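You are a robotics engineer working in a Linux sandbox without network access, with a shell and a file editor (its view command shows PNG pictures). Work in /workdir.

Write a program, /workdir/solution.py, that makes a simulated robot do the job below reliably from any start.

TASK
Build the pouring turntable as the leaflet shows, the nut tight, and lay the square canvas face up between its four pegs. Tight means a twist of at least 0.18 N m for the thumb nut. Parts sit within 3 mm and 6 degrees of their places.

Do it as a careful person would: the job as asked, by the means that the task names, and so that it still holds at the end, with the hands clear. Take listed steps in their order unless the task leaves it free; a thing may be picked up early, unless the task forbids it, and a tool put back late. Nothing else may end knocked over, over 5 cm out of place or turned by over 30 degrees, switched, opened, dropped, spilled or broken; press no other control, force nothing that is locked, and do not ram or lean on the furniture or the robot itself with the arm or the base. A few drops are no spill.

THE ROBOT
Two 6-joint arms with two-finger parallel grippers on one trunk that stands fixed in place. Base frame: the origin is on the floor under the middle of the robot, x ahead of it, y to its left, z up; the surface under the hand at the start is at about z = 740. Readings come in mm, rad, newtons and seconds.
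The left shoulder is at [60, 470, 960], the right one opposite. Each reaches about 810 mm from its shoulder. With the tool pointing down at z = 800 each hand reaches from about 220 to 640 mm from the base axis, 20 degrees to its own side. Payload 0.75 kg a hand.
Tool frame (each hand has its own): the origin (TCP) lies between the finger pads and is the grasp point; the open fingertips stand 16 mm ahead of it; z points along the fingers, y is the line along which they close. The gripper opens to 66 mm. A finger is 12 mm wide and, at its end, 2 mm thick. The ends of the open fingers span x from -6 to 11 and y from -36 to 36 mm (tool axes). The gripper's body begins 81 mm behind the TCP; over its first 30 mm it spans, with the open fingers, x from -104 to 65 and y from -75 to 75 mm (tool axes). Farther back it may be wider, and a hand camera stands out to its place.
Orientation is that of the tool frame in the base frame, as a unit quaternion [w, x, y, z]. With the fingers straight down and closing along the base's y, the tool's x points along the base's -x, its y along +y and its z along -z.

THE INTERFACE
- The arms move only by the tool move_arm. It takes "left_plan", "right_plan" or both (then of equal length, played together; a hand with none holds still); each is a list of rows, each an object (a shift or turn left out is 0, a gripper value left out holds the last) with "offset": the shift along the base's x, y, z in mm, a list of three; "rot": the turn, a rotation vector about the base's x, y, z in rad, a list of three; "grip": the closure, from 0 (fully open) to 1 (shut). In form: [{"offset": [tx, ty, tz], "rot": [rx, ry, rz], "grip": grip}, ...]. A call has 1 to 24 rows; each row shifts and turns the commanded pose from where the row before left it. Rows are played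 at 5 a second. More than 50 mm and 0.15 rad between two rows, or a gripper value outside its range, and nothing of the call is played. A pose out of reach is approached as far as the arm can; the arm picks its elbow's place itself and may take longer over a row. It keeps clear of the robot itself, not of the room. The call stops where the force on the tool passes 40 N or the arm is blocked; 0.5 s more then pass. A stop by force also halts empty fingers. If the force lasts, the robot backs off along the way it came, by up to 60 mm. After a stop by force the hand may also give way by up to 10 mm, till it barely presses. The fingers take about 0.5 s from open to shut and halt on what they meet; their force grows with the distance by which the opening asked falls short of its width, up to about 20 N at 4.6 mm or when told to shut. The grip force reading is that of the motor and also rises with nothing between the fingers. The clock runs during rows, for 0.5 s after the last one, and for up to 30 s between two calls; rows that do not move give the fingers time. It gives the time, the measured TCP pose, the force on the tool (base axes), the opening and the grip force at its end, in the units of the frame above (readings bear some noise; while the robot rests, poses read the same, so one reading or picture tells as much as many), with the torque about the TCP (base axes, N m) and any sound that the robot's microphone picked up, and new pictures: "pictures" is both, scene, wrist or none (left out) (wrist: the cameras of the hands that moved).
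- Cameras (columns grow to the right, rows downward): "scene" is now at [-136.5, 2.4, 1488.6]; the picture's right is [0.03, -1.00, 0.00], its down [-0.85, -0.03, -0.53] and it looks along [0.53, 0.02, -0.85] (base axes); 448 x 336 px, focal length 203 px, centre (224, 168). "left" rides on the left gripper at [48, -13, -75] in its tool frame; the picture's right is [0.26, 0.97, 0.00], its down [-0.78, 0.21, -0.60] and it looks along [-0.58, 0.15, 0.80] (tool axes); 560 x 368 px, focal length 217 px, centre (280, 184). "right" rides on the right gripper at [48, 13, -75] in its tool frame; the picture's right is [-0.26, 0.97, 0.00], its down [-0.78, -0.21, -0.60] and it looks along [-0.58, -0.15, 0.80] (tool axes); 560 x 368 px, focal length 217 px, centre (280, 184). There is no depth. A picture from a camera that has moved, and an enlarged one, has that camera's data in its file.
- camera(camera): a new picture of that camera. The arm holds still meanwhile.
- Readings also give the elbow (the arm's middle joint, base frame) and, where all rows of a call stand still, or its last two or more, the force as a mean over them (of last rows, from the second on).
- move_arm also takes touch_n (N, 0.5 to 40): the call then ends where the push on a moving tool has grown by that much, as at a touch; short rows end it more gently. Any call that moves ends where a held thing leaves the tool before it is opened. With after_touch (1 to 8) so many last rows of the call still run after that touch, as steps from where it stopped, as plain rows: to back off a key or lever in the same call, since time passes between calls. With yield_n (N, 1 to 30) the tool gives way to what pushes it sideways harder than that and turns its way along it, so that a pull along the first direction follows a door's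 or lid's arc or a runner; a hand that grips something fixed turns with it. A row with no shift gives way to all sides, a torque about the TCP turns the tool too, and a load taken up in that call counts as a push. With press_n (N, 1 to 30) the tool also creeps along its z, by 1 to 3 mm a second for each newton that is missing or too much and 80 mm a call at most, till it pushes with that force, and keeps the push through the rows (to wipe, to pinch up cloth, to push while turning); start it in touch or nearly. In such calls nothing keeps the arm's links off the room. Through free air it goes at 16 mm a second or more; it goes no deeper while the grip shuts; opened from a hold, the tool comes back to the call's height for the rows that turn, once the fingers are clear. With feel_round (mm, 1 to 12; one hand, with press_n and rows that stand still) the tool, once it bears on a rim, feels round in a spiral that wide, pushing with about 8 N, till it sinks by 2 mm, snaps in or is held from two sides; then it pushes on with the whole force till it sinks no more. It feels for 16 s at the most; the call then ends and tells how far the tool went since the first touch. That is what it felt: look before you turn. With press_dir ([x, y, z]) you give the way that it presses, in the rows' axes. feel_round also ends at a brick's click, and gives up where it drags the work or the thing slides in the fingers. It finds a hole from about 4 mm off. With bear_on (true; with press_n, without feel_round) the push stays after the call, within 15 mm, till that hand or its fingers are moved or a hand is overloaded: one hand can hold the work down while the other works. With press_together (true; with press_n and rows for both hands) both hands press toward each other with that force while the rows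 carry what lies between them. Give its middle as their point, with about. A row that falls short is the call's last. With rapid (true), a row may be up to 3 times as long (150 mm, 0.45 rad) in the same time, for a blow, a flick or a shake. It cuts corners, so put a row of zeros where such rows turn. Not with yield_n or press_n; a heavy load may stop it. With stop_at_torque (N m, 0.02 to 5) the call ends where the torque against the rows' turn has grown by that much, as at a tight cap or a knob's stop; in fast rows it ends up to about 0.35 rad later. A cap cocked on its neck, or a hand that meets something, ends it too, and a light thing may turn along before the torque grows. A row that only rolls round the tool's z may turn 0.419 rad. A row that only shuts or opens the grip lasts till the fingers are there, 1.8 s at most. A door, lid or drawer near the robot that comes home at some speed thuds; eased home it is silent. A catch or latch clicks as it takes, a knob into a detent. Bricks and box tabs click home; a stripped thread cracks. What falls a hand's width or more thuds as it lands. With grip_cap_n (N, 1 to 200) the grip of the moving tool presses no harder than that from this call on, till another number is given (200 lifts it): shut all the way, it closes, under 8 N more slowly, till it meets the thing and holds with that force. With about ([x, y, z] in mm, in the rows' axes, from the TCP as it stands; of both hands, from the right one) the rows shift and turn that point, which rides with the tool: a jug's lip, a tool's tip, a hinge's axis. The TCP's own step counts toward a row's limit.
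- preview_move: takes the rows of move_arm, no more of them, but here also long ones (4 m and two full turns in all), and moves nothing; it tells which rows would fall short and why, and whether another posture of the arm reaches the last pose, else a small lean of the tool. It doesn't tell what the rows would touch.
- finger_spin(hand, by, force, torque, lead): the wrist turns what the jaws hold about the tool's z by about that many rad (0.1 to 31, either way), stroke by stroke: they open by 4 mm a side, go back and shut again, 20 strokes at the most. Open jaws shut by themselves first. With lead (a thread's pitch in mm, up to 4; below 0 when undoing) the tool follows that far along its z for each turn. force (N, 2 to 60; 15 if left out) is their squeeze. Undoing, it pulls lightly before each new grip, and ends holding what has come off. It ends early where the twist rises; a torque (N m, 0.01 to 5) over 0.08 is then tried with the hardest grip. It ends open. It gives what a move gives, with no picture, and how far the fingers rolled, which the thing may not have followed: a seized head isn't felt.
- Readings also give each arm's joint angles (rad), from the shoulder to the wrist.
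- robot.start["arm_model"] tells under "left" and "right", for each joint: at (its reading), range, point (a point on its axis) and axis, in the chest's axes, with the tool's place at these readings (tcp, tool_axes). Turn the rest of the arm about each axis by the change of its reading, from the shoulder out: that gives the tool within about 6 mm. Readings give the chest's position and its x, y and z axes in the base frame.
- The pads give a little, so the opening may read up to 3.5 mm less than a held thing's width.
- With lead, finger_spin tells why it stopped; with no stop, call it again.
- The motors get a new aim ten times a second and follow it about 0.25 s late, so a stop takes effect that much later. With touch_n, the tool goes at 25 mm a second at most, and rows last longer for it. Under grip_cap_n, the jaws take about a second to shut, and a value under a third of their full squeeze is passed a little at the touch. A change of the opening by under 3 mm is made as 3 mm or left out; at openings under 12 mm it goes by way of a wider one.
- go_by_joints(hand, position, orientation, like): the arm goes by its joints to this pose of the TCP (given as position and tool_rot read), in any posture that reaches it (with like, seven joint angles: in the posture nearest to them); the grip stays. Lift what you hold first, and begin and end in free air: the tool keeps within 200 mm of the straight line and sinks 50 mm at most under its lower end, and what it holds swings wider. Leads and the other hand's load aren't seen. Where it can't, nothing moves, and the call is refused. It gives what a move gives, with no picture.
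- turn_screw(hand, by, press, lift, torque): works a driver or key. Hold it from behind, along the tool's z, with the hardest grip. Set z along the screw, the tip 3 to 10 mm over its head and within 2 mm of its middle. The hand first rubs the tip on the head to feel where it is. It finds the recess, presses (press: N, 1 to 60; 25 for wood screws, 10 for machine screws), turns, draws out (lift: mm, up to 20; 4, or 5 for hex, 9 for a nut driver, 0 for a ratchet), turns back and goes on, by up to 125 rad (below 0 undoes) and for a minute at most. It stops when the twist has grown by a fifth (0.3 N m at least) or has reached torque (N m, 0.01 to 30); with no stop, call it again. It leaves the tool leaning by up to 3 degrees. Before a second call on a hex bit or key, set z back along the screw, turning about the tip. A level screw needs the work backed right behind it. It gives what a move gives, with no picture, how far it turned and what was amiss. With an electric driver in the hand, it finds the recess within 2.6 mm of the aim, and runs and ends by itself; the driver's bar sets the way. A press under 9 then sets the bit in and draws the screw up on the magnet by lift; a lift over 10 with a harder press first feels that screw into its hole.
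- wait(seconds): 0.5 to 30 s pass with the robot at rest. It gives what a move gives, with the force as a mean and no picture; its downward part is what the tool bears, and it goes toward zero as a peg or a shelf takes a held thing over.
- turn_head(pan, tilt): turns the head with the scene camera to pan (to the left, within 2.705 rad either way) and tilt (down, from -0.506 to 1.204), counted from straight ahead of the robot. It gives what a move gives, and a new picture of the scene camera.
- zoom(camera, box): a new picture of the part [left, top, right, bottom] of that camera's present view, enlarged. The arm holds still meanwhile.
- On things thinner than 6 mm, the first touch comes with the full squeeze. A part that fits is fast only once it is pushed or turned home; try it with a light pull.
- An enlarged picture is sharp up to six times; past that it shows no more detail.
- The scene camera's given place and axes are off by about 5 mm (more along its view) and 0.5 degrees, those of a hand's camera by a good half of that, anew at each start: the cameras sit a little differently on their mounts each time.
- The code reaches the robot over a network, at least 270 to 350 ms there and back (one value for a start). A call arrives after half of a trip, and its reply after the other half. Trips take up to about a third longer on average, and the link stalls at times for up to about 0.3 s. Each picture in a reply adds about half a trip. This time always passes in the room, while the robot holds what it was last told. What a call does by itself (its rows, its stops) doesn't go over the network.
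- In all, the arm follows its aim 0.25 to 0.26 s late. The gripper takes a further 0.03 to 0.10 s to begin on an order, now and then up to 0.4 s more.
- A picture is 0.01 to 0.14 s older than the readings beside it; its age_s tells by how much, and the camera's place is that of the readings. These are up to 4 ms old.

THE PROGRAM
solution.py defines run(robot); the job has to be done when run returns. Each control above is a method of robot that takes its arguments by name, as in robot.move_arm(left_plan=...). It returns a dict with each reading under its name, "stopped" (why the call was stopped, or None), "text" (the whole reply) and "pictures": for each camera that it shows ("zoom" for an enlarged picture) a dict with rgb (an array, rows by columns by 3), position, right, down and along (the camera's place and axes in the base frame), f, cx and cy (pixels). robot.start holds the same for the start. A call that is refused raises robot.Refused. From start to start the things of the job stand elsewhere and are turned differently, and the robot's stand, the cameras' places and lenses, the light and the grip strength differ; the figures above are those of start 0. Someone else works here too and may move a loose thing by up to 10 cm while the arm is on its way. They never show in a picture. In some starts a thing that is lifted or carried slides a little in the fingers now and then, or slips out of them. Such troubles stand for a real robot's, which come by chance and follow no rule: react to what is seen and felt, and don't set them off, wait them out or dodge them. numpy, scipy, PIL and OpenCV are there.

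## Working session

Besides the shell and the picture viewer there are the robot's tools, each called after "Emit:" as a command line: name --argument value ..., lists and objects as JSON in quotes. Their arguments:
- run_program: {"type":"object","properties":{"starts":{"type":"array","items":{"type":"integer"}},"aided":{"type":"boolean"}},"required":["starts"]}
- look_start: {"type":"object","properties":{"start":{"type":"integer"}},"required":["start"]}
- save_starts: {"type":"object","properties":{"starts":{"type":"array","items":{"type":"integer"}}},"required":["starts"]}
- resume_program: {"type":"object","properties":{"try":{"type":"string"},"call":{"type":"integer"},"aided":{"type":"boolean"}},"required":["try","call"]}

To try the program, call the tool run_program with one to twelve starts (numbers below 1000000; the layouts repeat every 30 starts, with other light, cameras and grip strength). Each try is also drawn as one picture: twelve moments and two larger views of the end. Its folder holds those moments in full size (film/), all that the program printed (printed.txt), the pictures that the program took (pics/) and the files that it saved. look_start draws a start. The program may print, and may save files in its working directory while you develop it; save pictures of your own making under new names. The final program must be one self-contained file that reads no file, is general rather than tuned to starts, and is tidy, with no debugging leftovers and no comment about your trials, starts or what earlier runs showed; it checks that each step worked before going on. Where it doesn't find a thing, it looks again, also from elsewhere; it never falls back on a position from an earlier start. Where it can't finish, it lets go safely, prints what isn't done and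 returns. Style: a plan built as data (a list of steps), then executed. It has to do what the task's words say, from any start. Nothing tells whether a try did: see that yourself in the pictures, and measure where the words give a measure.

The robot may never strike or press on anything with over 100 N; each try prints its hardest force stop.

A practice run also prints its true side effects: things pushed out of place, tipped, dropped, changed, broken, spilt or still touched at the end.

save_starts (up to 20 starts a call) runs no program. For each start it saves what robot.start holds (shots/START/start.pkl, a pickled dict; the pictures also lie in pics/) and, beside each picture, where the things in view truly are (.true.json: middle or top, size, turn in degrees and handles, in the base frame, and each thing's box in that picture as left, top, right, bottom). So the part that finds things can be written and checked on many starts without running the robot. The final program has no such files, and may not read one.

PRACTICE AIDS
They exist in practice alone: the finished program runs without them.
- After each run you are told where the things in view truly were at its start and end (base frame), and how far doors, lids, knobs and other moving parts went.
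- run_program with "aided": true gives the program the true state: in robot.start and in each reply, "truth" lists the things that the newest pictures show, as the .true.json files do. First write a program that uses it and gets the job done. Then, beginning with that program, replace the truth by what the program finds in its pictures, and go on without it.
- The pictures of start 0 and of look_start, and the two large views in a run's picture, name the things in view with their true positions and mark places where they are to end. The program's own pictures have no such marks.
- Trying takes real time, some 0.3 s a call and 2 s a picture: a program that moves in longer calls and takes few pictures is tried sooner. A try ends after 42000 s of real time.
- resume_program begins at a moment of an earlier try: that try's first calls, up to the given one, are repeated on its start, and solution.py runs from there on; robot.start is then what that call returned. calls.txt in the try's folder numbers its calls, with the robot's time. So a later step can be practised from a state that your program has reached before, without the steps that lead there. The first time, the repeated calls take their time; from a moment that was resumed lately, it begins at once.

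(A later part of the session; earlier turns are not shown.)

```bash
cd /workdir; cat src/70_bench.py
```

```text
# ---------------------------------------------------------------- the bench

# The things in the order in which they are sought, each with what it is laid out on, and how high.
STOCK = [("canvas", None, 40), ("foot", None, 0), ("leaflet", None, 0), ("blue arm", None, 0), ("pink arm", None, 0),
         ("peg block", None, 0), ("washer board", None, 0), ("hub", None, 0), ("bearing", None, 0),
         *[("peg", "peg block", 4)] * 4, ("nut", "washer board", 8), ("washer", "washer board", 16)]
SMALL_PARTS = ("hub", "bearing", "peg", "nut", "washer")
LANDINGS = ("washer board", "peg block", "foot", "pink arm", "blue arm", "canvas")      # what those may fall on

# Where the left hand looks from, mirrored for the right: x, y, yaw, lean.
LOOKOUTS = [(330, 300, -1.1, 0.0), (300, 200, 0.0, 0.55), (340, 200, 0.9, -0.2), (300, 20, 0.0, 0.55),
            (300, 380, 0.0, 0.55), (450, 300, 1.57, 0.3), (450, 150, 1.57, 0.3), (450, 150, -1.57, 0.3)]


def tool_pose(point, yaw=0.0, lean=0.0):
    """The tool with its pads at a point, turned by yaw and leaning about its closing axis."""
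    return pose(t=point) @ turn_z(yaw) @ turn_y(math.pi + lean) @ pose(t=-PAD)


def footprint(thing, T):
    return apply(T, shape_points(thing.shape))


class Room:
    """The things as obstacles, where they are now."""

    def __init__(self, world, skip=(), also=()):
        self.things = [(thing, thing.pose, inverse(thing.pose)) for thing in world.things
                       if thing.known and not thing.makes_way and thing not in skip or thing in also]

    def distances(self, points, within=60.0):
        """From each point to the nearest thing, up to within."""
        least = np.full(len(points), within)
        for thing, T, back in self.things:
            near = ((points - T[:3, 3]) ** 2).sum(1) < (math.hypot(thing.shape.radius, thing.shape.height) + within) ** 2
            if near.any():
                local = apply(back, points[near])
                least[near] = np.min([least[near]] + [solid.distance(local) for solid in thing.shape.solids], 0)
        return least

    def clearance(self, hand, q, cloud):
        """The room that a hand has to spare at these joint angles."""
        points, margins = cloud
        true = apply(hand.true_pose(q), points)
        spare = np.minimum(self.distances(true, 40.0), true[:, 2] - TABLE) - margins
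        as_read = apply(hand.kinematics.tool(q), points) - (0, 0, TABLE)
        return min(spare.min(), SHAPES["deck"].solids[0].distance(as_read).min())


class Bench:
    """Keeps track of all that stands on the table, and moves the hands among it."""

    def __init__(self, robot):
        self.robot, self.world = robot, World()
        self.left, self.right = self.hands = [Hand(self.world, robot, side) for side in SIDES]
        head = Frame(self.world, None, np.eye(4), np.zeros(6))
        self.scene = Camera(self.world, robot, "scene", head, np.eye(4), [4, 4, 7, 0.009, 0.009, 0.009])
        self.stock = {Thing(self.world, name, SHAPES[name]): laid_out for name, *laid_out in STOCK}
        self.deck, self.stand, self.rib, self.stud = (Thing(self.world, name, SHAPES[name])
                                                      for name in ("deck", "stand", "rib", "stud"))
        self.world.put(self.deck, None, shift(z=TABLE), np.zeros(6))
        self.calibrated = False

    def __getitem__(self, name):
        return self.all(name)[0]

    def all(self, name):
        return [thing for thing in self.stock if thing.name == name]

    def free_hands(self):
        return [hand for hand in self.hands if hand.gripper.makes_way]

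    def other(self, hand):
        return self.left if hand is self.right else self.right

    def occupant(self, name, seat):
        return next((thing for thing in self.all(name)
                     if thing.parent is seat.base and apart(thing.local, seat.place) < 10), None)

    def in_block(self, peg):
        return abs(peg.pose[2, 3] - TABLE - 4) < 2.5 and tilt(peg.pose) < 0.1

    def forget(self, thing):
        thing.parent, thing.known = None, False

    def missing(self):
        return [thing for thing in self.stock if not thing.known and thing.name != "leaflet"]

    # ------------------------------------------------------------ seeing

    def look(self, hand, *wanted, close_up=False):
        """Takes a picture with a hand's camera; tells how the things fit it."""
        part = None
        if close_up:
            points = np.vstack([footprint(thing, thing.pose) for thing in wanted])
            part = hand.camera.frame_points(points, 30)
        self.view = hand.camera.shoot(part)
        self.world.fit(self.view, hand.gripper)
        return self.study(self.view, wanted)

    def study(self, view, wanted=()):
        """Fits the known things to a picture, the wanted ones last and with more care."""
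        eye = view.camera.pose[:3, 3]
        size = {thing: view.focal * min(thing.shape.radius, 50) / np.linalg.norm(thing.pose[:3, 3] - eye)
                for thing in self.stock if thing.known and thing.name != "leaflet"}
        for thing in size:
            if thing.parent is None:
                self.world.loosen(thing, [0.1, 0.1, 0, 0, 0, 0.001 * bool(thing.shape.period)])
        self.world.align(view, [thing for thing in size if size[thing] > 5])
        others = sorted((thing for thing in size if size[thing] > 9 and thing not in wanted), key=size.get, reverse=True)
        matches = {thing: self.world.fit(view, thing) for thing in others}
        if self["hub"].parent is self["foot"] and view.camera is not self.scene:
            self.world.put(self.stud, self["hub"], np.eye(4), np.zeros(6))
            self.world.loosen(self["hub"], [0.1, 0.1, 0, 0.002, 0.002, 0])
            matches[self.stud] = self.world.fit(view, self.stud)
            self.forget(self.stud)
        return matches | {thing: self.fit_with_care(view, thing) for thing in wanted}

    def fit_with_care(self, view, thing):
        """Fits a thing, and takes it to have moved a little if it then fits clearly better."""
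        plain = self.world.fit(view, thing, commit=False)
        if plain.seen > 0.2 and (plain.score < 0.62 or not plain):
            before = self.world.covariance.copy()
            if any(thing is hand.held for hand in self.hands):
                self.world.loosen(thing, [3, 0.3, 3, 0.02, 0.15, 0.03], inverse(thing.local) @ pose(t=PAD))
            elif thing.parent is None:
                self.world.loosen(thing, [5, 5, 0.5, 0.003, 0.003, 0.1 * bool(thing.shape.period)])
            elif thing.name in ("blue arm", "pink arm", "peg", "canvas"):
                self.let_spin(0.15)
            loose = self.world.fit(view, thing, commit=False)
            if not loose or loose.score < max(0.5, plain.score + 0.08 * bool(plain)):
                self.world.covariance = before
        return self.world.fit(view, thing)

    def let_spin(self, angle):
        """Allows for the turntable having turned by about this much."""
        if self["blue arm"].parent is self["hub"]:
            self.world.loosen(self["blue arm"], [0, 0, 0, 0, 0, angle])

    def level_turntable(self):
        """Takes the turntable, which tips a little under a hand, to stand level again, turned as it is."""
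        for thing in (self[name] for name in ("hub", "blue arm", "pink arm") if self[name].root is self["foot"]):
            self.world.put(thing, thing.parent, shift(z=thing.local[2, 3]) @ turn_z(heading(thing.local)),
                           [0.2, 0.2, 0.15, 0.003, 0.003, 0.006 * bool(thing.shape.period)])
        self.let_spin(0.04)

    def place_at(self, thing, T, level):
        """Takes a thing to be near a pose; level is whether it stands flat there."""
        spread = [0.4, 0.003, 0.003, 0.08 * bool(thing.shape.period)] if level else [1.5, 0.1, 0.1, 0.2]
        middle = pose(t=apply(T, (0, 0, thing.shape.height / 2)))
        self.world.put(thing, None, T, [25, 25, *spread], inverse(T) @ middle)

    def landings(self, thing):
        """What a thing may be on, likeliest first, each with the height at which it is then."""
        name, level = self.stock[thing]
        places = [(self[name] if name else None, TABLE + level), (None, TABLE)]
        if thing.name in SMALL_PARTS:
            places += [(self[name], apply(self[name].pose, (0, 0, SHAPES[name].face[2] - 5 * (name == "foot")))[2])
                       for name in LANDINGS]
        return [(support, z) for support, z in dict.fromkeys(places) if support is None or support.known]

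    def guesses(self, view, thing, support, z):
        """Poses in which a picture may show a thing at this height, each with whether it stands flat."""
        shape, thing.known = thing.shape, False
        guesses = [(T, support is not self["foot"]) for T in self.world.candidates(view, thing, z)]
        if shape.rests and not abs(z - TABLE - 4) < 1:
            sunk = shape.face[2] - shape.radius
            guesses += [(shift(z=sunk) @ T @ turn_z(yaw) @ lying(shape, angle), False)
                        for T in self.world.candidates(view, thing, z - sunk)[:2]
                        for angle in shape.rests for yaw in np.arange(0, 6.2, math.pi / 6)]
        middle = lambda T: apply(inverse(support.pose) @ T, (0, 0, shape.height / 2))[:2]
        return [(T, level) for T, level in guesses if support is None or support.shape.covers(*middle(T), 5)]

    def discover(self, views, thing):
        """Seeks a thing all over these pictures, and takes the pose that fits best."""
        wide = 6.5 if thing.name == "hub" else 3        # its colour merges with its shadow
        searches = {True: [wide, wide, 0, 0, 0, 0.04 * bool(thing.shape.period)], False: [2.5, 2.5, 2.5, 0.1, 0.1, 0]}
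        half = min(thing.shape.face[:2]) / 2
        core = lattice((-half, half, 3), (-half, half, 3), [thing.shape.height / 2 if thing.shape.rests else 4] * 2 + [1])
        most, best = 0.4, None
        for support, z in self.landings(thing):
            room = Room(self.world, [support, self.rib, self.stand] + [o for o in self.stock if o.root is thing])
            is_free = lambda T, overlap: thing.name == "leaflet" or (
                room.distances(footprint(thing, T)).min() > -overlap and room.distances(apply(T, core)).min() > -2.5)
            for view in views if most <= 0.55 else ():
                for T, level in self.guesses(view, thing, support, z):
                    if not is_free(T, 10):
                        continue
                    self.place_at(thing, T, level)
                    match = self.world.fit(view, thing, searches[level], commit=False)
                    merit = match.score - 0.1 if thing.name == "leaflet" else match.score * math.sqrt(match.seen)
                    merit -= 0.12 * (not level)
                    HYPO.append((thing.name, merit, bool(match), level, z, match.pose))
                    if match and merit > most and is_free(match.pose, 5):
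                        most, best = merit, (view, T, level)
        thing.known = False
        if best:
            seen_in, T, level = best
            dlog('  merit', round(most, 2), 'tilt', round(math.degrees(tilt(T))))
            self.place_at(thing, T, level)
            self.world.fit(seen_in, thing, searches[level])
            for view in views:
                if view is not seen_in:
                    self.world.fit(view, thing)
            self.add_support(thing)

    def find_spin(self, views):
        """Finds how far the turntable has turned."""
        arm, search, tries = self["blue arm"], [2, 2, 0, 0, 0, 0.05], []
        before = arm.local
        self.let_spin(0.1)
        for view, angle in itertools.product(views, np.arange(-1.55, 1.6, 0.1)):
            arm.local = before @ turn_z(angle)
            match = self.world.fit(view, arm, search, commit=False)
            tries.append((bool(match) * match.score * math.sqrt(match.seen), view, arm.local))
        merit, view, local = max(tries, key=lambda one: one[0])
        arm.local = local if merit > 0.4 else before
        self.world.fit(view, arm, search)

    def add_support(self, thing):
        """Notes the stand under the canvas and the rib under the washer, which are hard to see."""
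        x, y, z = thing.pose[:3, 3]
        if thing.name == "canvas" and z > TABLE + 30 and not self.stand.known:
            yaw = math.pi / 2 + wrap(heading(thing.pose), math.pi / 2)
            self.world.put(self.stand, None, shift(x, y, TABLE) @ turn_z(yaw), np.zeros(6))
        if thing.name == "washer" and abs(z - TABLE - 16) < 3 and not self.rib.known:
            self.world.put(self.rib, None, shift(x, y, z - 8) @ turn_z(heading(self["washer board"].pose)), np.zeros(6))

    def survey(self):
        """Looks over the whole table, with the hands' cameras too while something is missing."""
        for hand in self.hands:
            self.park(hand)
        self.scene.note(camera_pose(self.robot.turn_head(pan=0, tilt=1.0)["pictures"]["scene"]))
        parts = [self.scene.frame_points([(x, y + aside, TABLE) for x in (210, 720) for aside in (-170, 170)], 0)
                 for y in (300, 0, -300)]
        views = [self.scene.shoot(part) for part in parts]
        studies = [self.study(view) for view in views]
        for thing in self.stock:
            matches = [study[thing] for study in studies if thing in study]
            if thing.parent is None and not any(matches) and any(match.seen > 0.7 for match in matches):
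                thing.known = False
        for thing in self.stock:
            if not thing.known:
                self.discover(views, thing)
        if self["blue arm"].parent is self["hub"] and not any(study.get(self["blue arm"]) for study in studies):
            self.find_spin(views)
        for hand in () if self.calibrated else self.hands:
            for lookout, gap in zip(LOOKOUTS, (66, 35, 15)):
                self.look_out(hand, *lookout, gap)
            self.park(hand)
        self.calibrated = True
        for hand in self.hands:
            for lookout in LOOKOUTS[1:]:
                if self.missing():
                    self.look_out(hand, *lookout, hand.OPEN)
            self.park(hand)

    def look_out(self, hand, x, y, yaw, lean, gap):
        T = tool_pose((x, y * hand.sign, 920), yaw * hand.sign, lean)
        if hand.joints_for(T) is not None:
            self.travel(hand, T, gap)
            self.look(hand)
            for thing in self.missing():
                self.discover([self.view], thing)

    # ------------------------------------------------------------ moving

    def travel(self, hand, goal, gap=None):
        """Takes a hand to a pose through free air, no higher and no farther round than is needed."""
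        here, start, end = hand.tool.pose, hand.arm.q, hand.joints_for(goal)
        if end is None:
            raise Trouble(f"the {hand.side} hand does not reach there")
        room = Room(self.world, [hand.held], [self.other(hand).gripper])
        cloud = hand.cloud(max(hand.arm.gap, gap or 0), hand.held)
        enough = min(12, *(room.clearance(hand, q, cloud) - 1 for q in (start, end)))
        best, most = None, min(enough, 0) - 2
        for (out, back), rise in itertools.product(((0, 0), (0, 90), (90, 0)), (0, 25, 50, 80, 120, 170)):
            ends = here @ shift(z=-out), goal @ shift(z=-back)
            top = max(T[2, 3] for T in ends) + rise
            up, over = (shift(z=top - T[2, 3]) @ T for T in ends)
            stops = [q for q in map(hand.joints_toward, [ends[0]] * bool(out) + [up, over] + [ends[1]] * bool(back))
                     if q is not None]
            way = [q for a, b in itertools.pairwise([start, *stops, end])
                   for q in np.linspace(a, b, 2 + int(np.abs(b - a).max() / 0.04))[1:]]
            spare = min(room.clearance(hand, q, cloud) for q in way)
            if spare > most:
                best, most = stops, spare
            if most >= enough:
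                break
        if best is None:
            raise Trouble(f"no free way for the {hand.side} hand")
        hand.follow([q for q in best for _ in range(2)] + [end], gap=gap)

    def make_way(self, hand):
        if self.other(hand).gripper.makes_way:
            self.park(self.other(hand))

    def park(self, hand):
        goal = tool_pose((330, 450 * hand.sign, 970))
        if np.linalg.norm(hand.tool.pose[:3, 3] - goal[:3, 3]) > 50:
            self.travel(hand, goal)
```

```bash
cd /workdir; cat src/80_plans.py src/90_plan.py
```

```text
# ---------------------------------------------------------------- choosing grasps and places

@dataclass
class Grip:
    """How a kind of thing is held from above."""
    width: float
    tips: float             # how far the fingertips stay above its underside
    along: tuple = (0,)     # how far the pads may be from its middle

    @property
    def opening(self):
        return self.width + 15


GRIPS = {"bearing": Grip(35, 2), "hub": Grip(48, 9), "blue arm": Grip(30, 1.5, (0, -27, 27)),
         "pink arm": Grip(30, 8, (0, -27, 27)), "washer": Grip(24, -3), "nut": Grip(27, 1),
         "peg": Grip(28, 14), "canvas": Grip(17, 0)}
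UPRIGHT, LEANS = (0,), (0, 0.15, -0.15, 0.3, -0.3, 0.45, -0.45, 0.6, -0.6)
ALL_ROUND = [turn_z(a) for a in np.arange(24) * math.pi / 12]
QUARTER_TURNS, HALF_TURNS = ALL_ROUND[::6], ALL_ROUND[::12]
BRACE_GAP, CANVAS_LIFT = 54.0, 55.0
BARELY = 10.0       # the strain of a pose that will only just do, and is not planned for


@dataclass
class Seat:
    """Where a thing goes, with heights over that place."""
    base: Thing | None
    place: np.ndarray
    depth: float = 0.0      # where it begins to go in
    home: float = 2.0       # from where it would slide home by itself
    drop: float = 0.5       # where it is let go
    turns: list = field(default_factory=lambda: ALL_ROUND)
    push: float = 0.0       # the force that a tight fit takes
    give: np.ndarray = field(default_factory=pose)      # how the seat gives way under that push

    @property
    def pose(self):
        return self.place if self.base is None else self.base.pose @ self.place

    def miss(self, thing):
        return apply(inverse(self.pose), thing.pose[:3, 3])

    def twist(self, thing):
        """How far a thing is turned from the nearest of the turns in which it belongs here."""
        return abs(wrap(heading(inverse(self.pose) @ thing.pose), 2 * math.pi / len(self.turns)))


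@dataclass
class Move:
    """A way to take a thing to its seat."""
    cost: float
    hand: Hand
    thing: Thing
    hold: np.ndarray        # the tool in the thing's frame


def holds(thing, leans):
    """The tool's poses on a thing, but for turns about its axis, each with what its lean costs."""
    grip = GRIPS[thing.name]
    for along, lean in itertools.product(grip.along, leans):
        height = grip.tips + 4 * math.cos(lean) + 5 * abs(math.sin(lean))
        yield 2 * abs(lean) + 0.15 * abs(along), tool_pose((along, 0, height), 0, lean)


def lean_of(hold):
    return math.pi - tilt(hold)


def turns_on(thing, source):
    """The turns about a thing's axis with which the fingers can shut on it at the pose source."""
    if tilt(source) > 0.4 and math.sin(tilt(source)) > 0.4:
        return [turn_z(math.atan2(source[2, 1], source[2, 0])) @ turn for turn in HALF_TURNS]
    return HALF_TURNS if thing.shape.period else ALL_ROUND


def strain(hand, room, cloud, T, heights=(1.5, 40), since=None):
    """How hard it is for a hand to work between two heights over this pose; infinite if it cannot.

    since is the posture that it comes from with a load, if that matters.
    """
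    low, high = (hand.joints_for(shift(z=z) @ T) for z in heights)
    if low is None or high is None:
        return math.inf
    margin = min(hand.kinematics.margin(low), hand.kinematics.margin(high))
    spare = room.clearance(hand, low, cloud)
    if spare < -2:
        return math.inf
    swing = 0 if since is None else abs(low[3] - since[3])
    return (4 * max(0, 0.45 - margin) + 0.3 * max(0, 4 - spare) + 0.05 * abs(low[5]) + 1.5 * max(0, swing - 2)
            + BARELY * (spare < 0.5 or margin < 0.08))


def easiest(hand, room, cloud, base, turns, hold, *how):
    """The turn of a hold about a base that strains a hand least, after that strain."""
    return min(((strain(hand, room, cloud, base @ turn @ hold, *how), turn) for turn in turns), key=lambda o: o[0])


def plan_put(hand, thing, hold, seat, since=None):
    """The turn in which a thing that is held thus goes into a seat most easily, after its strain."""
    return easiest(hand, Room(hand.world, [thing]), hand.cloud(GRIPS[thing.name].opening), seat.pose, seat.turns, hold,
                   (seat.drop + 3, seat.depth + 30), since)


def turns_across(hold):
    """The turns with which the fingers shut crosswise to those of a hand that has this hold."""
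    return [turn_z(math.atan2(hold[1, 1], hold[0, 1]) + aside) @ turn for turn in HALF_TURNS for aside in (0, 0.2, -0.2)]


def plan_move(bench, thing, source, seat, leans=LEANS, turns=None, limit=BARELY):
    """The easiest way to take a thing from the pose source to a seat; None if there is none."""
    room = Room(bench.world, [] if np.allclose(source, thing.pose) else [thing])
    best = Move(limit, None, None, None)
    for hand in bench.free_hands():
        cloud = hand.cloud(GRIPS[thing.name].opening)
        for cost, hold in holds(thing, leans):
            if cost < best.cost:
                taking, turn = easiest(hand, room, cloud, source, turns or turns_on(thing, source), hold)
                taking += 30 * max(0, lean_of(source @ turn @ hold) - 0.62)
                if cost + taking < best.cost:
                    cost += taking + plan_put(hand, thing, hold, seat)[0]
                    if cost < best.cost:
                        best = Move(cost, hand, thing, turn @ hold)
    return best if best.hand else None


def plan_meeting(bench, giver, thing, hold, seat, leans):
    """Where a hand holds a tipped part upright for the other one to take: the cost and the part's pose."""
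    room, cloud = Room(bench.world, [thing]), giver.cloud(GRIPS[thing.name].opening)
    places = [shift(x, y, z) @ turn for x in (330, 420) for y in (-90, 0, 90) for z in (910, 960, 1010, 1060)
              for turn in ALL_ROUND[::2]]
    costs = [strain(giver, room, cloud, T @ hold, (-25, 25)) + (T[2, 3] - 910) / 100
             + max(0, (T @ hold)[1, 2] * giver.sign) * 5 for T in places]
    true_joints, makes_way = giver.arm.q, giver.gripper.makes_way
    try:
        giver.gripper.makes_way = False
        for n in np.argsort(costs)[:12]:
            if costs[n] < BARELY:
                giver.arm.q = giver.joints_for(places[n] @ hold)
                if move := plan_move(bench, thing, places[n], seat, leans, turns_across(hold)):
                    return costs[n] + move.cost, places[n]
    finally:
        giver.arm.q, giver.gripper.makes_way = true_joints, makes_way
    return math.inf, None


def plan_righting(bench, thing, seat, leans):
    """The way to lift a part that lies tipped, so that it can be passed to the other hand; None if there is none."""
    room, body, moves = Room(bench.world), thing.shape.solids[0], []
    for hand, slant, side in itertools.product(bench.hands, (0, 0.3, -0.3, 0.6, -0.6), (1, -1)):
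        lean = tilt(thing.pose) + slant
        hold = tool_pose((0, 0, (body.low + body.high) / 2 - (lean > 2.4)), 0, side * lean)
        cost, turn = easiest(hand, room, hand.cloud(GRIPS[thing.name].opening), thing.pose,
                             turns_on(thing, thing.pose), hold)
        if 1.4 < lean < 2.9 and cost < BARELY and lean_of(thing.pose @ turn @ hold) < 0.7:
            moves.append(Move(cost + abs(slant) + 2 * abs(lean - 1.8), hand, thing, turn @ hold))
    return next((move for move in sorted(moves, key=lambda move: move.cost)
                 if plan_meeting(bench, move.hand, thing, move.hold, seat, leans)[1] is not None), None)


def edge_hold(aside, yaw, roll, pitch=0.0, lift=0.0):
    """The tool on the canvas, with a finger on each face, pointing in from one side."""
    return shift(68, aside, 8.5 + lift) @ turn_z(yaw) @ turn_y(-math.pi / 2 - pitch) @ turn_z(roll)


def plan_canvas_move(bench, seat):
    """The way to take the canvas to its seat, and the tool's pose on it before the fingers shut.

    The hand points downward at first, since its body would otherwise meet the table.
    """
    canvas, room = bench["canvas"], Room(bench.world)
    best, best_start = Move(math.inf, None, None, None), None
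    for hand, aside, share, roll in itertools.product(bench.hands, (-58, -48, -38, 38, 48, 58), (1, 0.5, 0),
                                                      (-math.pi / 2, math.pi / 2)):
        yaw, cloud = share * math.atan2(aside, 68), hand.cloud(hand.OPEN)
        hold = edge_hold(aside, yaw, roll)
        if plan_put(hand, canvas, hold, seat)[0] >= best.cost:
            continue
        for turn in QUARTER_TURNS:
            lifted = hand.joints_for(shift(z=CANVAS_LIFT) @ canvas.pose @ turn @ hold)
            if lifted is None:
                continue
            putting = 0.6 * (1 - share) + abs(aside) / 100 + plan_put(hand, canvas, hold, seat, lifted)[0]
            for pitch in (0.05, 0.3, 0.4, 0.5) if putting < best.cost else ():
                start = turn @ edge_hold(aside, yaw, roll, pitch, min(45 * pitch, 20 - 20 * pitch))
                poses = (canvas.pose @ start, backed_off(canvas.pose @ start))
                cost = putting + 2 * pitch + sum(strain(hand, room, cloud, T, (0, 40)) for T in poses)
                if cost < best.cost:
                    best, best_start = Move(cost, hand, canvas, turn @ hold), start
    if best_start is None:
        raise Trouble("the canvas cannot be brought to its place")
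    return best, best_start


def plan_brace(bench, hand):
    """How a hand keeps the turntable from turning, clear of the other hand: the cost, the cross arm and the hold on it."""
    room, cloud, plans = Room(bench.world), hand.cloud(BRACE_GAP), [(math.inf, None, None)]
    over_foot = inverse(bench["foot"].pose)
    for name, turn, lean, yaw in itertools.product(("blue arm", "pink arm"), HALF_TURNS, (0.7, 0.8, 0.9, 1.0, 1.15),
                                                   (0, 0.25, -0.25)):
        hold = turn @ tool_pose((88, 0, 6), yaw, lean)
        T = bench[name].pose @ hold
        spare = min(solid.distance(apply(over_foot @ T, cloud[0])).min() for solid in SHAPES["spinning hand"].solids)
        if spare > 8:
            plans.append((strain(hand, room, cloud, T) + abs(yaw) + 0.05 * max(0, 30 - spare), bench[name], hold))
    return min(plans, key=lambda plan: plan[0])


def plan_tightening(bench):
    """Shares out the work on the nut: the move of the hand that turns it, and the brace of the other."""
    nut, plans = bench["nut"], []
    (_, hold), = holds(nut, UPRIGHT)
    for hand in bench.hands:
        turning, turn = easiest(hand, Room(bench.world), hand.cloud(GRIPS["nut"].opening), nut.pose, ALL_ROUND, hold)
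        bracing, *brace = plan_brace(bench, bench.other(hand))
        plans.append((Move(turning + bracing, hand, nut, turn @ hold), brace))
    move, brace = min(plans, key=lambda plan: plan[0].cost)
    if math.isinf(move.cost):
        raise Trouble("the turntable cannot be held still")
    return move, brace


def plan_view(bench, hands, things, distance):
    """The hand, and its pose, whose camera sees these things best from that far."""
    middle = np.mean([apply(thing.pose, (0, 0, thing.shape.height)) for thing in things], 0)
    room, plans = Room(bench.world), []
    for hand, turn, lean in itertools.product(hands, ALL_ROUND[::2], (0, 0.3, -0.3, 0.6, -0.6)):
        T = turn @ turn_y(math.pi + lean) @ hand.camera.local
        T = pose(T[:3, :3], middle - distance * T[:3, :3] @ (0, -0.4, 0.92)) @ inverse(hand.camera.local)
        cost = strain(hand, room, hand.cloud(hand.OPEN), T, (-12, 12))
        if cost < BARELY:
            true_joints, hand.arm.q = hand.arm.q, hand.joints_for(T)
            seen = np.mean([bench.world.outline(hand.camera.wide, thing)[2] for thing in things])
            hand.arm.q = true_joints
            plans.append((cost + 0.5 * abs(lean) - 3 * seen, hand, T))
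    if not plans:
        raise Trouble(f"the {things[0].name} cannot be looked at")
    return min(plans, key=lambda plan: plan[0])[1:]


def free_seats(bench, thing, near):
    """Places on the bare table for a thing, the roomiest and nearest first."""
    room, turn = Room(bench.world, [thing]), turn_z(math.pi / 2 * bool(thing.shape.period))
    places = [shift(x, y, TABLE) @ turn for x in range(260, 540, 30) for y in range(-420, 421, 30)]
    spares = [min(room.distances(footprint(thing, T)).min(), apart(T, bench["foot"].pose) - 110) for T in places]
    ranked = sorted((apart(T, near) - 5 * min(spare, 45), n) for n, (T, spare) in enumerate(zip(places, spares))
                    if spare > 15)
    return [Seat(None, places[n], turns=HALF_TURNS if thing.shape.period else ALL_ROUND) for _, n in ranked]


def awkwardness(bench, place):
    """How hard it would be to build on a foot that stands at this place."""
    left, right = (hand.reach_to(place) for hand in bench.hands)
    return 6 * max(0, right - 560) + 3 * max(0, left - 620) + 20 * max(0, min(left, right) - 565)


def plan_shove(bench):
    """How to slide the foot by its hub to a better place: the hand, its hold and the way; None to leave it."""
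    foot, hub = bench["foot"], bench["hub"]
    room = Room(bench.world, [thing for thing in bench.stock if thing.root is foot])
    start, options = foot.pose[:3, 3], []
    pegs = [peg.pose for peg in bench.all("peg") if peg.parent is None]
    crowding = lambda place: 3 * max(0, 150 - min([apart(place, peg) for peg in pegs] + [150]))
    as_it_is = awkwardness(bench, start) + crowding(start) + 10 * max(0, 283 - start[0])
    for x, y in itertools.product(range(290, 500, 10), range(-140, 121, 10)):
        way = np.array([x - start[0], y - start[1], 0])
        cost = 130 + 0.4 * np.linalg.norm(way) + awkwardness(bench, (x, y)) + crowding((x, y))
        if cost < as_it_is:
            spare = room.distances(np.linspace(start, start + way, 12) + (0, 0, 8), 130.0) - 70
            cost += 3 * max(0, 30 - spare[-1]) + 6 * max(0, min(15, spare[0]) - spare.min())
            if spare.min() > min(6, spare[0] - 1) and cost < as_it_is:
                options.append((cost, way))
    for _, way in sorted(options, key=lambda option: option[0]):
        plans = []
        for hand, (cost, hold), side in itertools.product(bench.hands, holds(hub, LEANS), (-1, 1)):
            T = pose(t=hub.pose[:3, 3]) @ turn_z(math.atan2(way[1], way[0]) + side * math.pi / 2) @ hold
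            cloud = hand.cloud(GRIPS["hub"].opening)
            cost += sum(strain(hand, room, cloud, pose(t=share * way) @ T) for share in (0, 0.5, 1))
            plans.append((cost, hand, inverse(hub.pose) @ T))
        cost, hand, hold = min(plans, key=lambda plan: plan[0])
        if cost < 6:
            return hand, hold, way
    return None


def plan_drag(bench, arm, seat):
    """How to draw a cross arm away from the robot by a fingertip in its middle hole: hand, hold and way, or None."""
    room, corner = Room(bench.world, [arm]), np.array([-2.5, 0, 16])
    hole = apply(arm.pose, (0, 0, 14))
    spare = lambda way: min(room.distances(footprint(arm, pose(t=share * way) @ arm.pose)).min() for share in (0.5, 1))
    ways = [np.array([x - hole[0], y, 0]) for x in (262, 272, 282, 295) for y in (0, -25, 25, -50, -75, -100, -130)]
    best, plan = math.inf, None
    for way in (way for way in ways if spare(way) > 2):
        pulling = np.linalg.norm(way) / 20 - 0.3 * min(spare(way), 22)
        if pulling < best and not plan_move(bench, arm, pose(t=way - (6, 0, 0)) @ arm.pose, seat):
            pulling += BARELY
        for hand, lean, yaw in itertools.product(bench.hands, (0.4, 0.5, 0.6, 0.3), (0, 0.3, -0.3, 0.6, -0.6)):
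            cost = pulling + abs(yaw) + max(lean - 0.4, 10 * (0.4 - lean))
            if cost < best:
                T = pose(t=hole) @ turn_z(yaw) @ shift(1.2, 0, -2.5) @ turn_y(math.pi + lean) @ pose(t=-corner)
                cost += sum(strain(hand, room, hand.cloud(0), pose(t=share * way) @ T) for share in (0, 0.5, 1))
                if cost < best:
                    best, plan = cost, (hand, inverse(arm.pose) @ T, way)
    return plan




# ---------------------------------------------------------------- the job

@dataclass
class Step:
    """One step of the job; if it places a part, with the part that bears it and its seat there."""
    what: str
    skill: object
    part: str = ""
    base: str = ""
    seat: Seat = None

    def seat_on(self, bench):
        return replace(self.seat, base=bench[self.base])

    def carry_out(self, builder):
        self.skill(builder, *((self.part, self.seat_on(builder.bench)) if self.part else ()))

    def holds(self, bench):
        return not self.part or bench.occupant(self.part, self.seat_on(bench)) is not None


# A push on a cross arm's end tips the hub on its spindle; this is that motion, seen from the end hole.
TIPPING = shift(-70, 0, -21) @ turn_y(0.095) @ shift(70, 0, 21)

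PLAN = [
    Step("find the parts", Builder.find_parts),
    Step("put the thrust bearing on the spindle", Builder.mount, "bearing", "foot",
         Seat(None, shift(z=30), depth=32, home=25)),
    Step("put the hub on the spindle", Builder.mount, "hub", "foot",
         Seat(None, shift(z=41), depth=21, home=14)),
    Step("slide the foot within reach of both hands", Builder.slide_foot),
    Step("put the blue arm on the stud", Builder.mount, "blue arm", "hub",
         Seat(None, shift(z=28) @ turn_z(0.45), depth=23, home=14, turns=QUARTER_TURNS)),
    Step("put the pink arm across it", Builder.mount, "pink arm", "blue arm",
         Seat(None, turn_z(math.pi / 2), depth=16, home=8.5, drop=6, turns=HALF_TURNS)),
    Step("put the washer on the stud", Builder.mount, "washer", "hub",
         Seat(None, shift(z=42), depth=9, home=11, drop=6)),
    Step("set the thumb nut on the stud", Builder.set_on_stud, "nut", "hub", Seat(None, shift(z=44), depth=7)),
    Step("screw the thumb nut tight", Builder.tighten, "nut", "hub", Seat(None, shift(z=44), depth=7)),
    *[Step(f"put a peg into the {which} hole of the {arm}", Builder.mount, "peg", arm,
           Seat(None, end @ shift(HOLE_REACH, 0, 2), depth=12, home=6.5, push=18, give=TIPPING))
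      for arm in ("blue arm", "pink arm") for which, end in zip(("first", "second"), HALF_TURNS[::-1])],
    Step("lay the canvas between the pegs", Builder.lay_canvas, "canvas", "blue arm",
         Seat(None, shift(z=26), depth=14, turns=QUARTER_TURNS)),
]
TRIES = 6       # for each step


def run(robot):
    builder, mishaps = Builder(robot), (Trouble, robot.Refused)
    finished, failures, unsure = set(), [0] * len(PLAN), False
    while pending := [n for n, step in enumerate(PLAN) if n not in finished or not step.holds(builder.bench)]:
        n = pending[0]
        if failures[n] == TRIES:
            with contextlib.suppress(*mishaps):
                builder.clear_hands(empty=True)
            print("Not done:", "; ".join(PLAN[n].what for n in pending))
            return
        try:
            if unsure:
                dlog('== recover')
                builder.clear_hands(empty=failures[n] > 1)
                builder.find_parts()
                unsure = False
            dlog('==', PLAN[n].what, PLAN[n].part)
            finished.discard(n)
            PLAN[n].carry_out(builder)
            finished.add(n)
        except mishaps as mishap:
            dlog('!! TROUBLE', mishap)
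            print(f"Trying to {PLAN[n].what}: {mishap}.")
            failures[n] += 1
            unsure = True
    print("The turntable is built and the canvas lies on it.")
```

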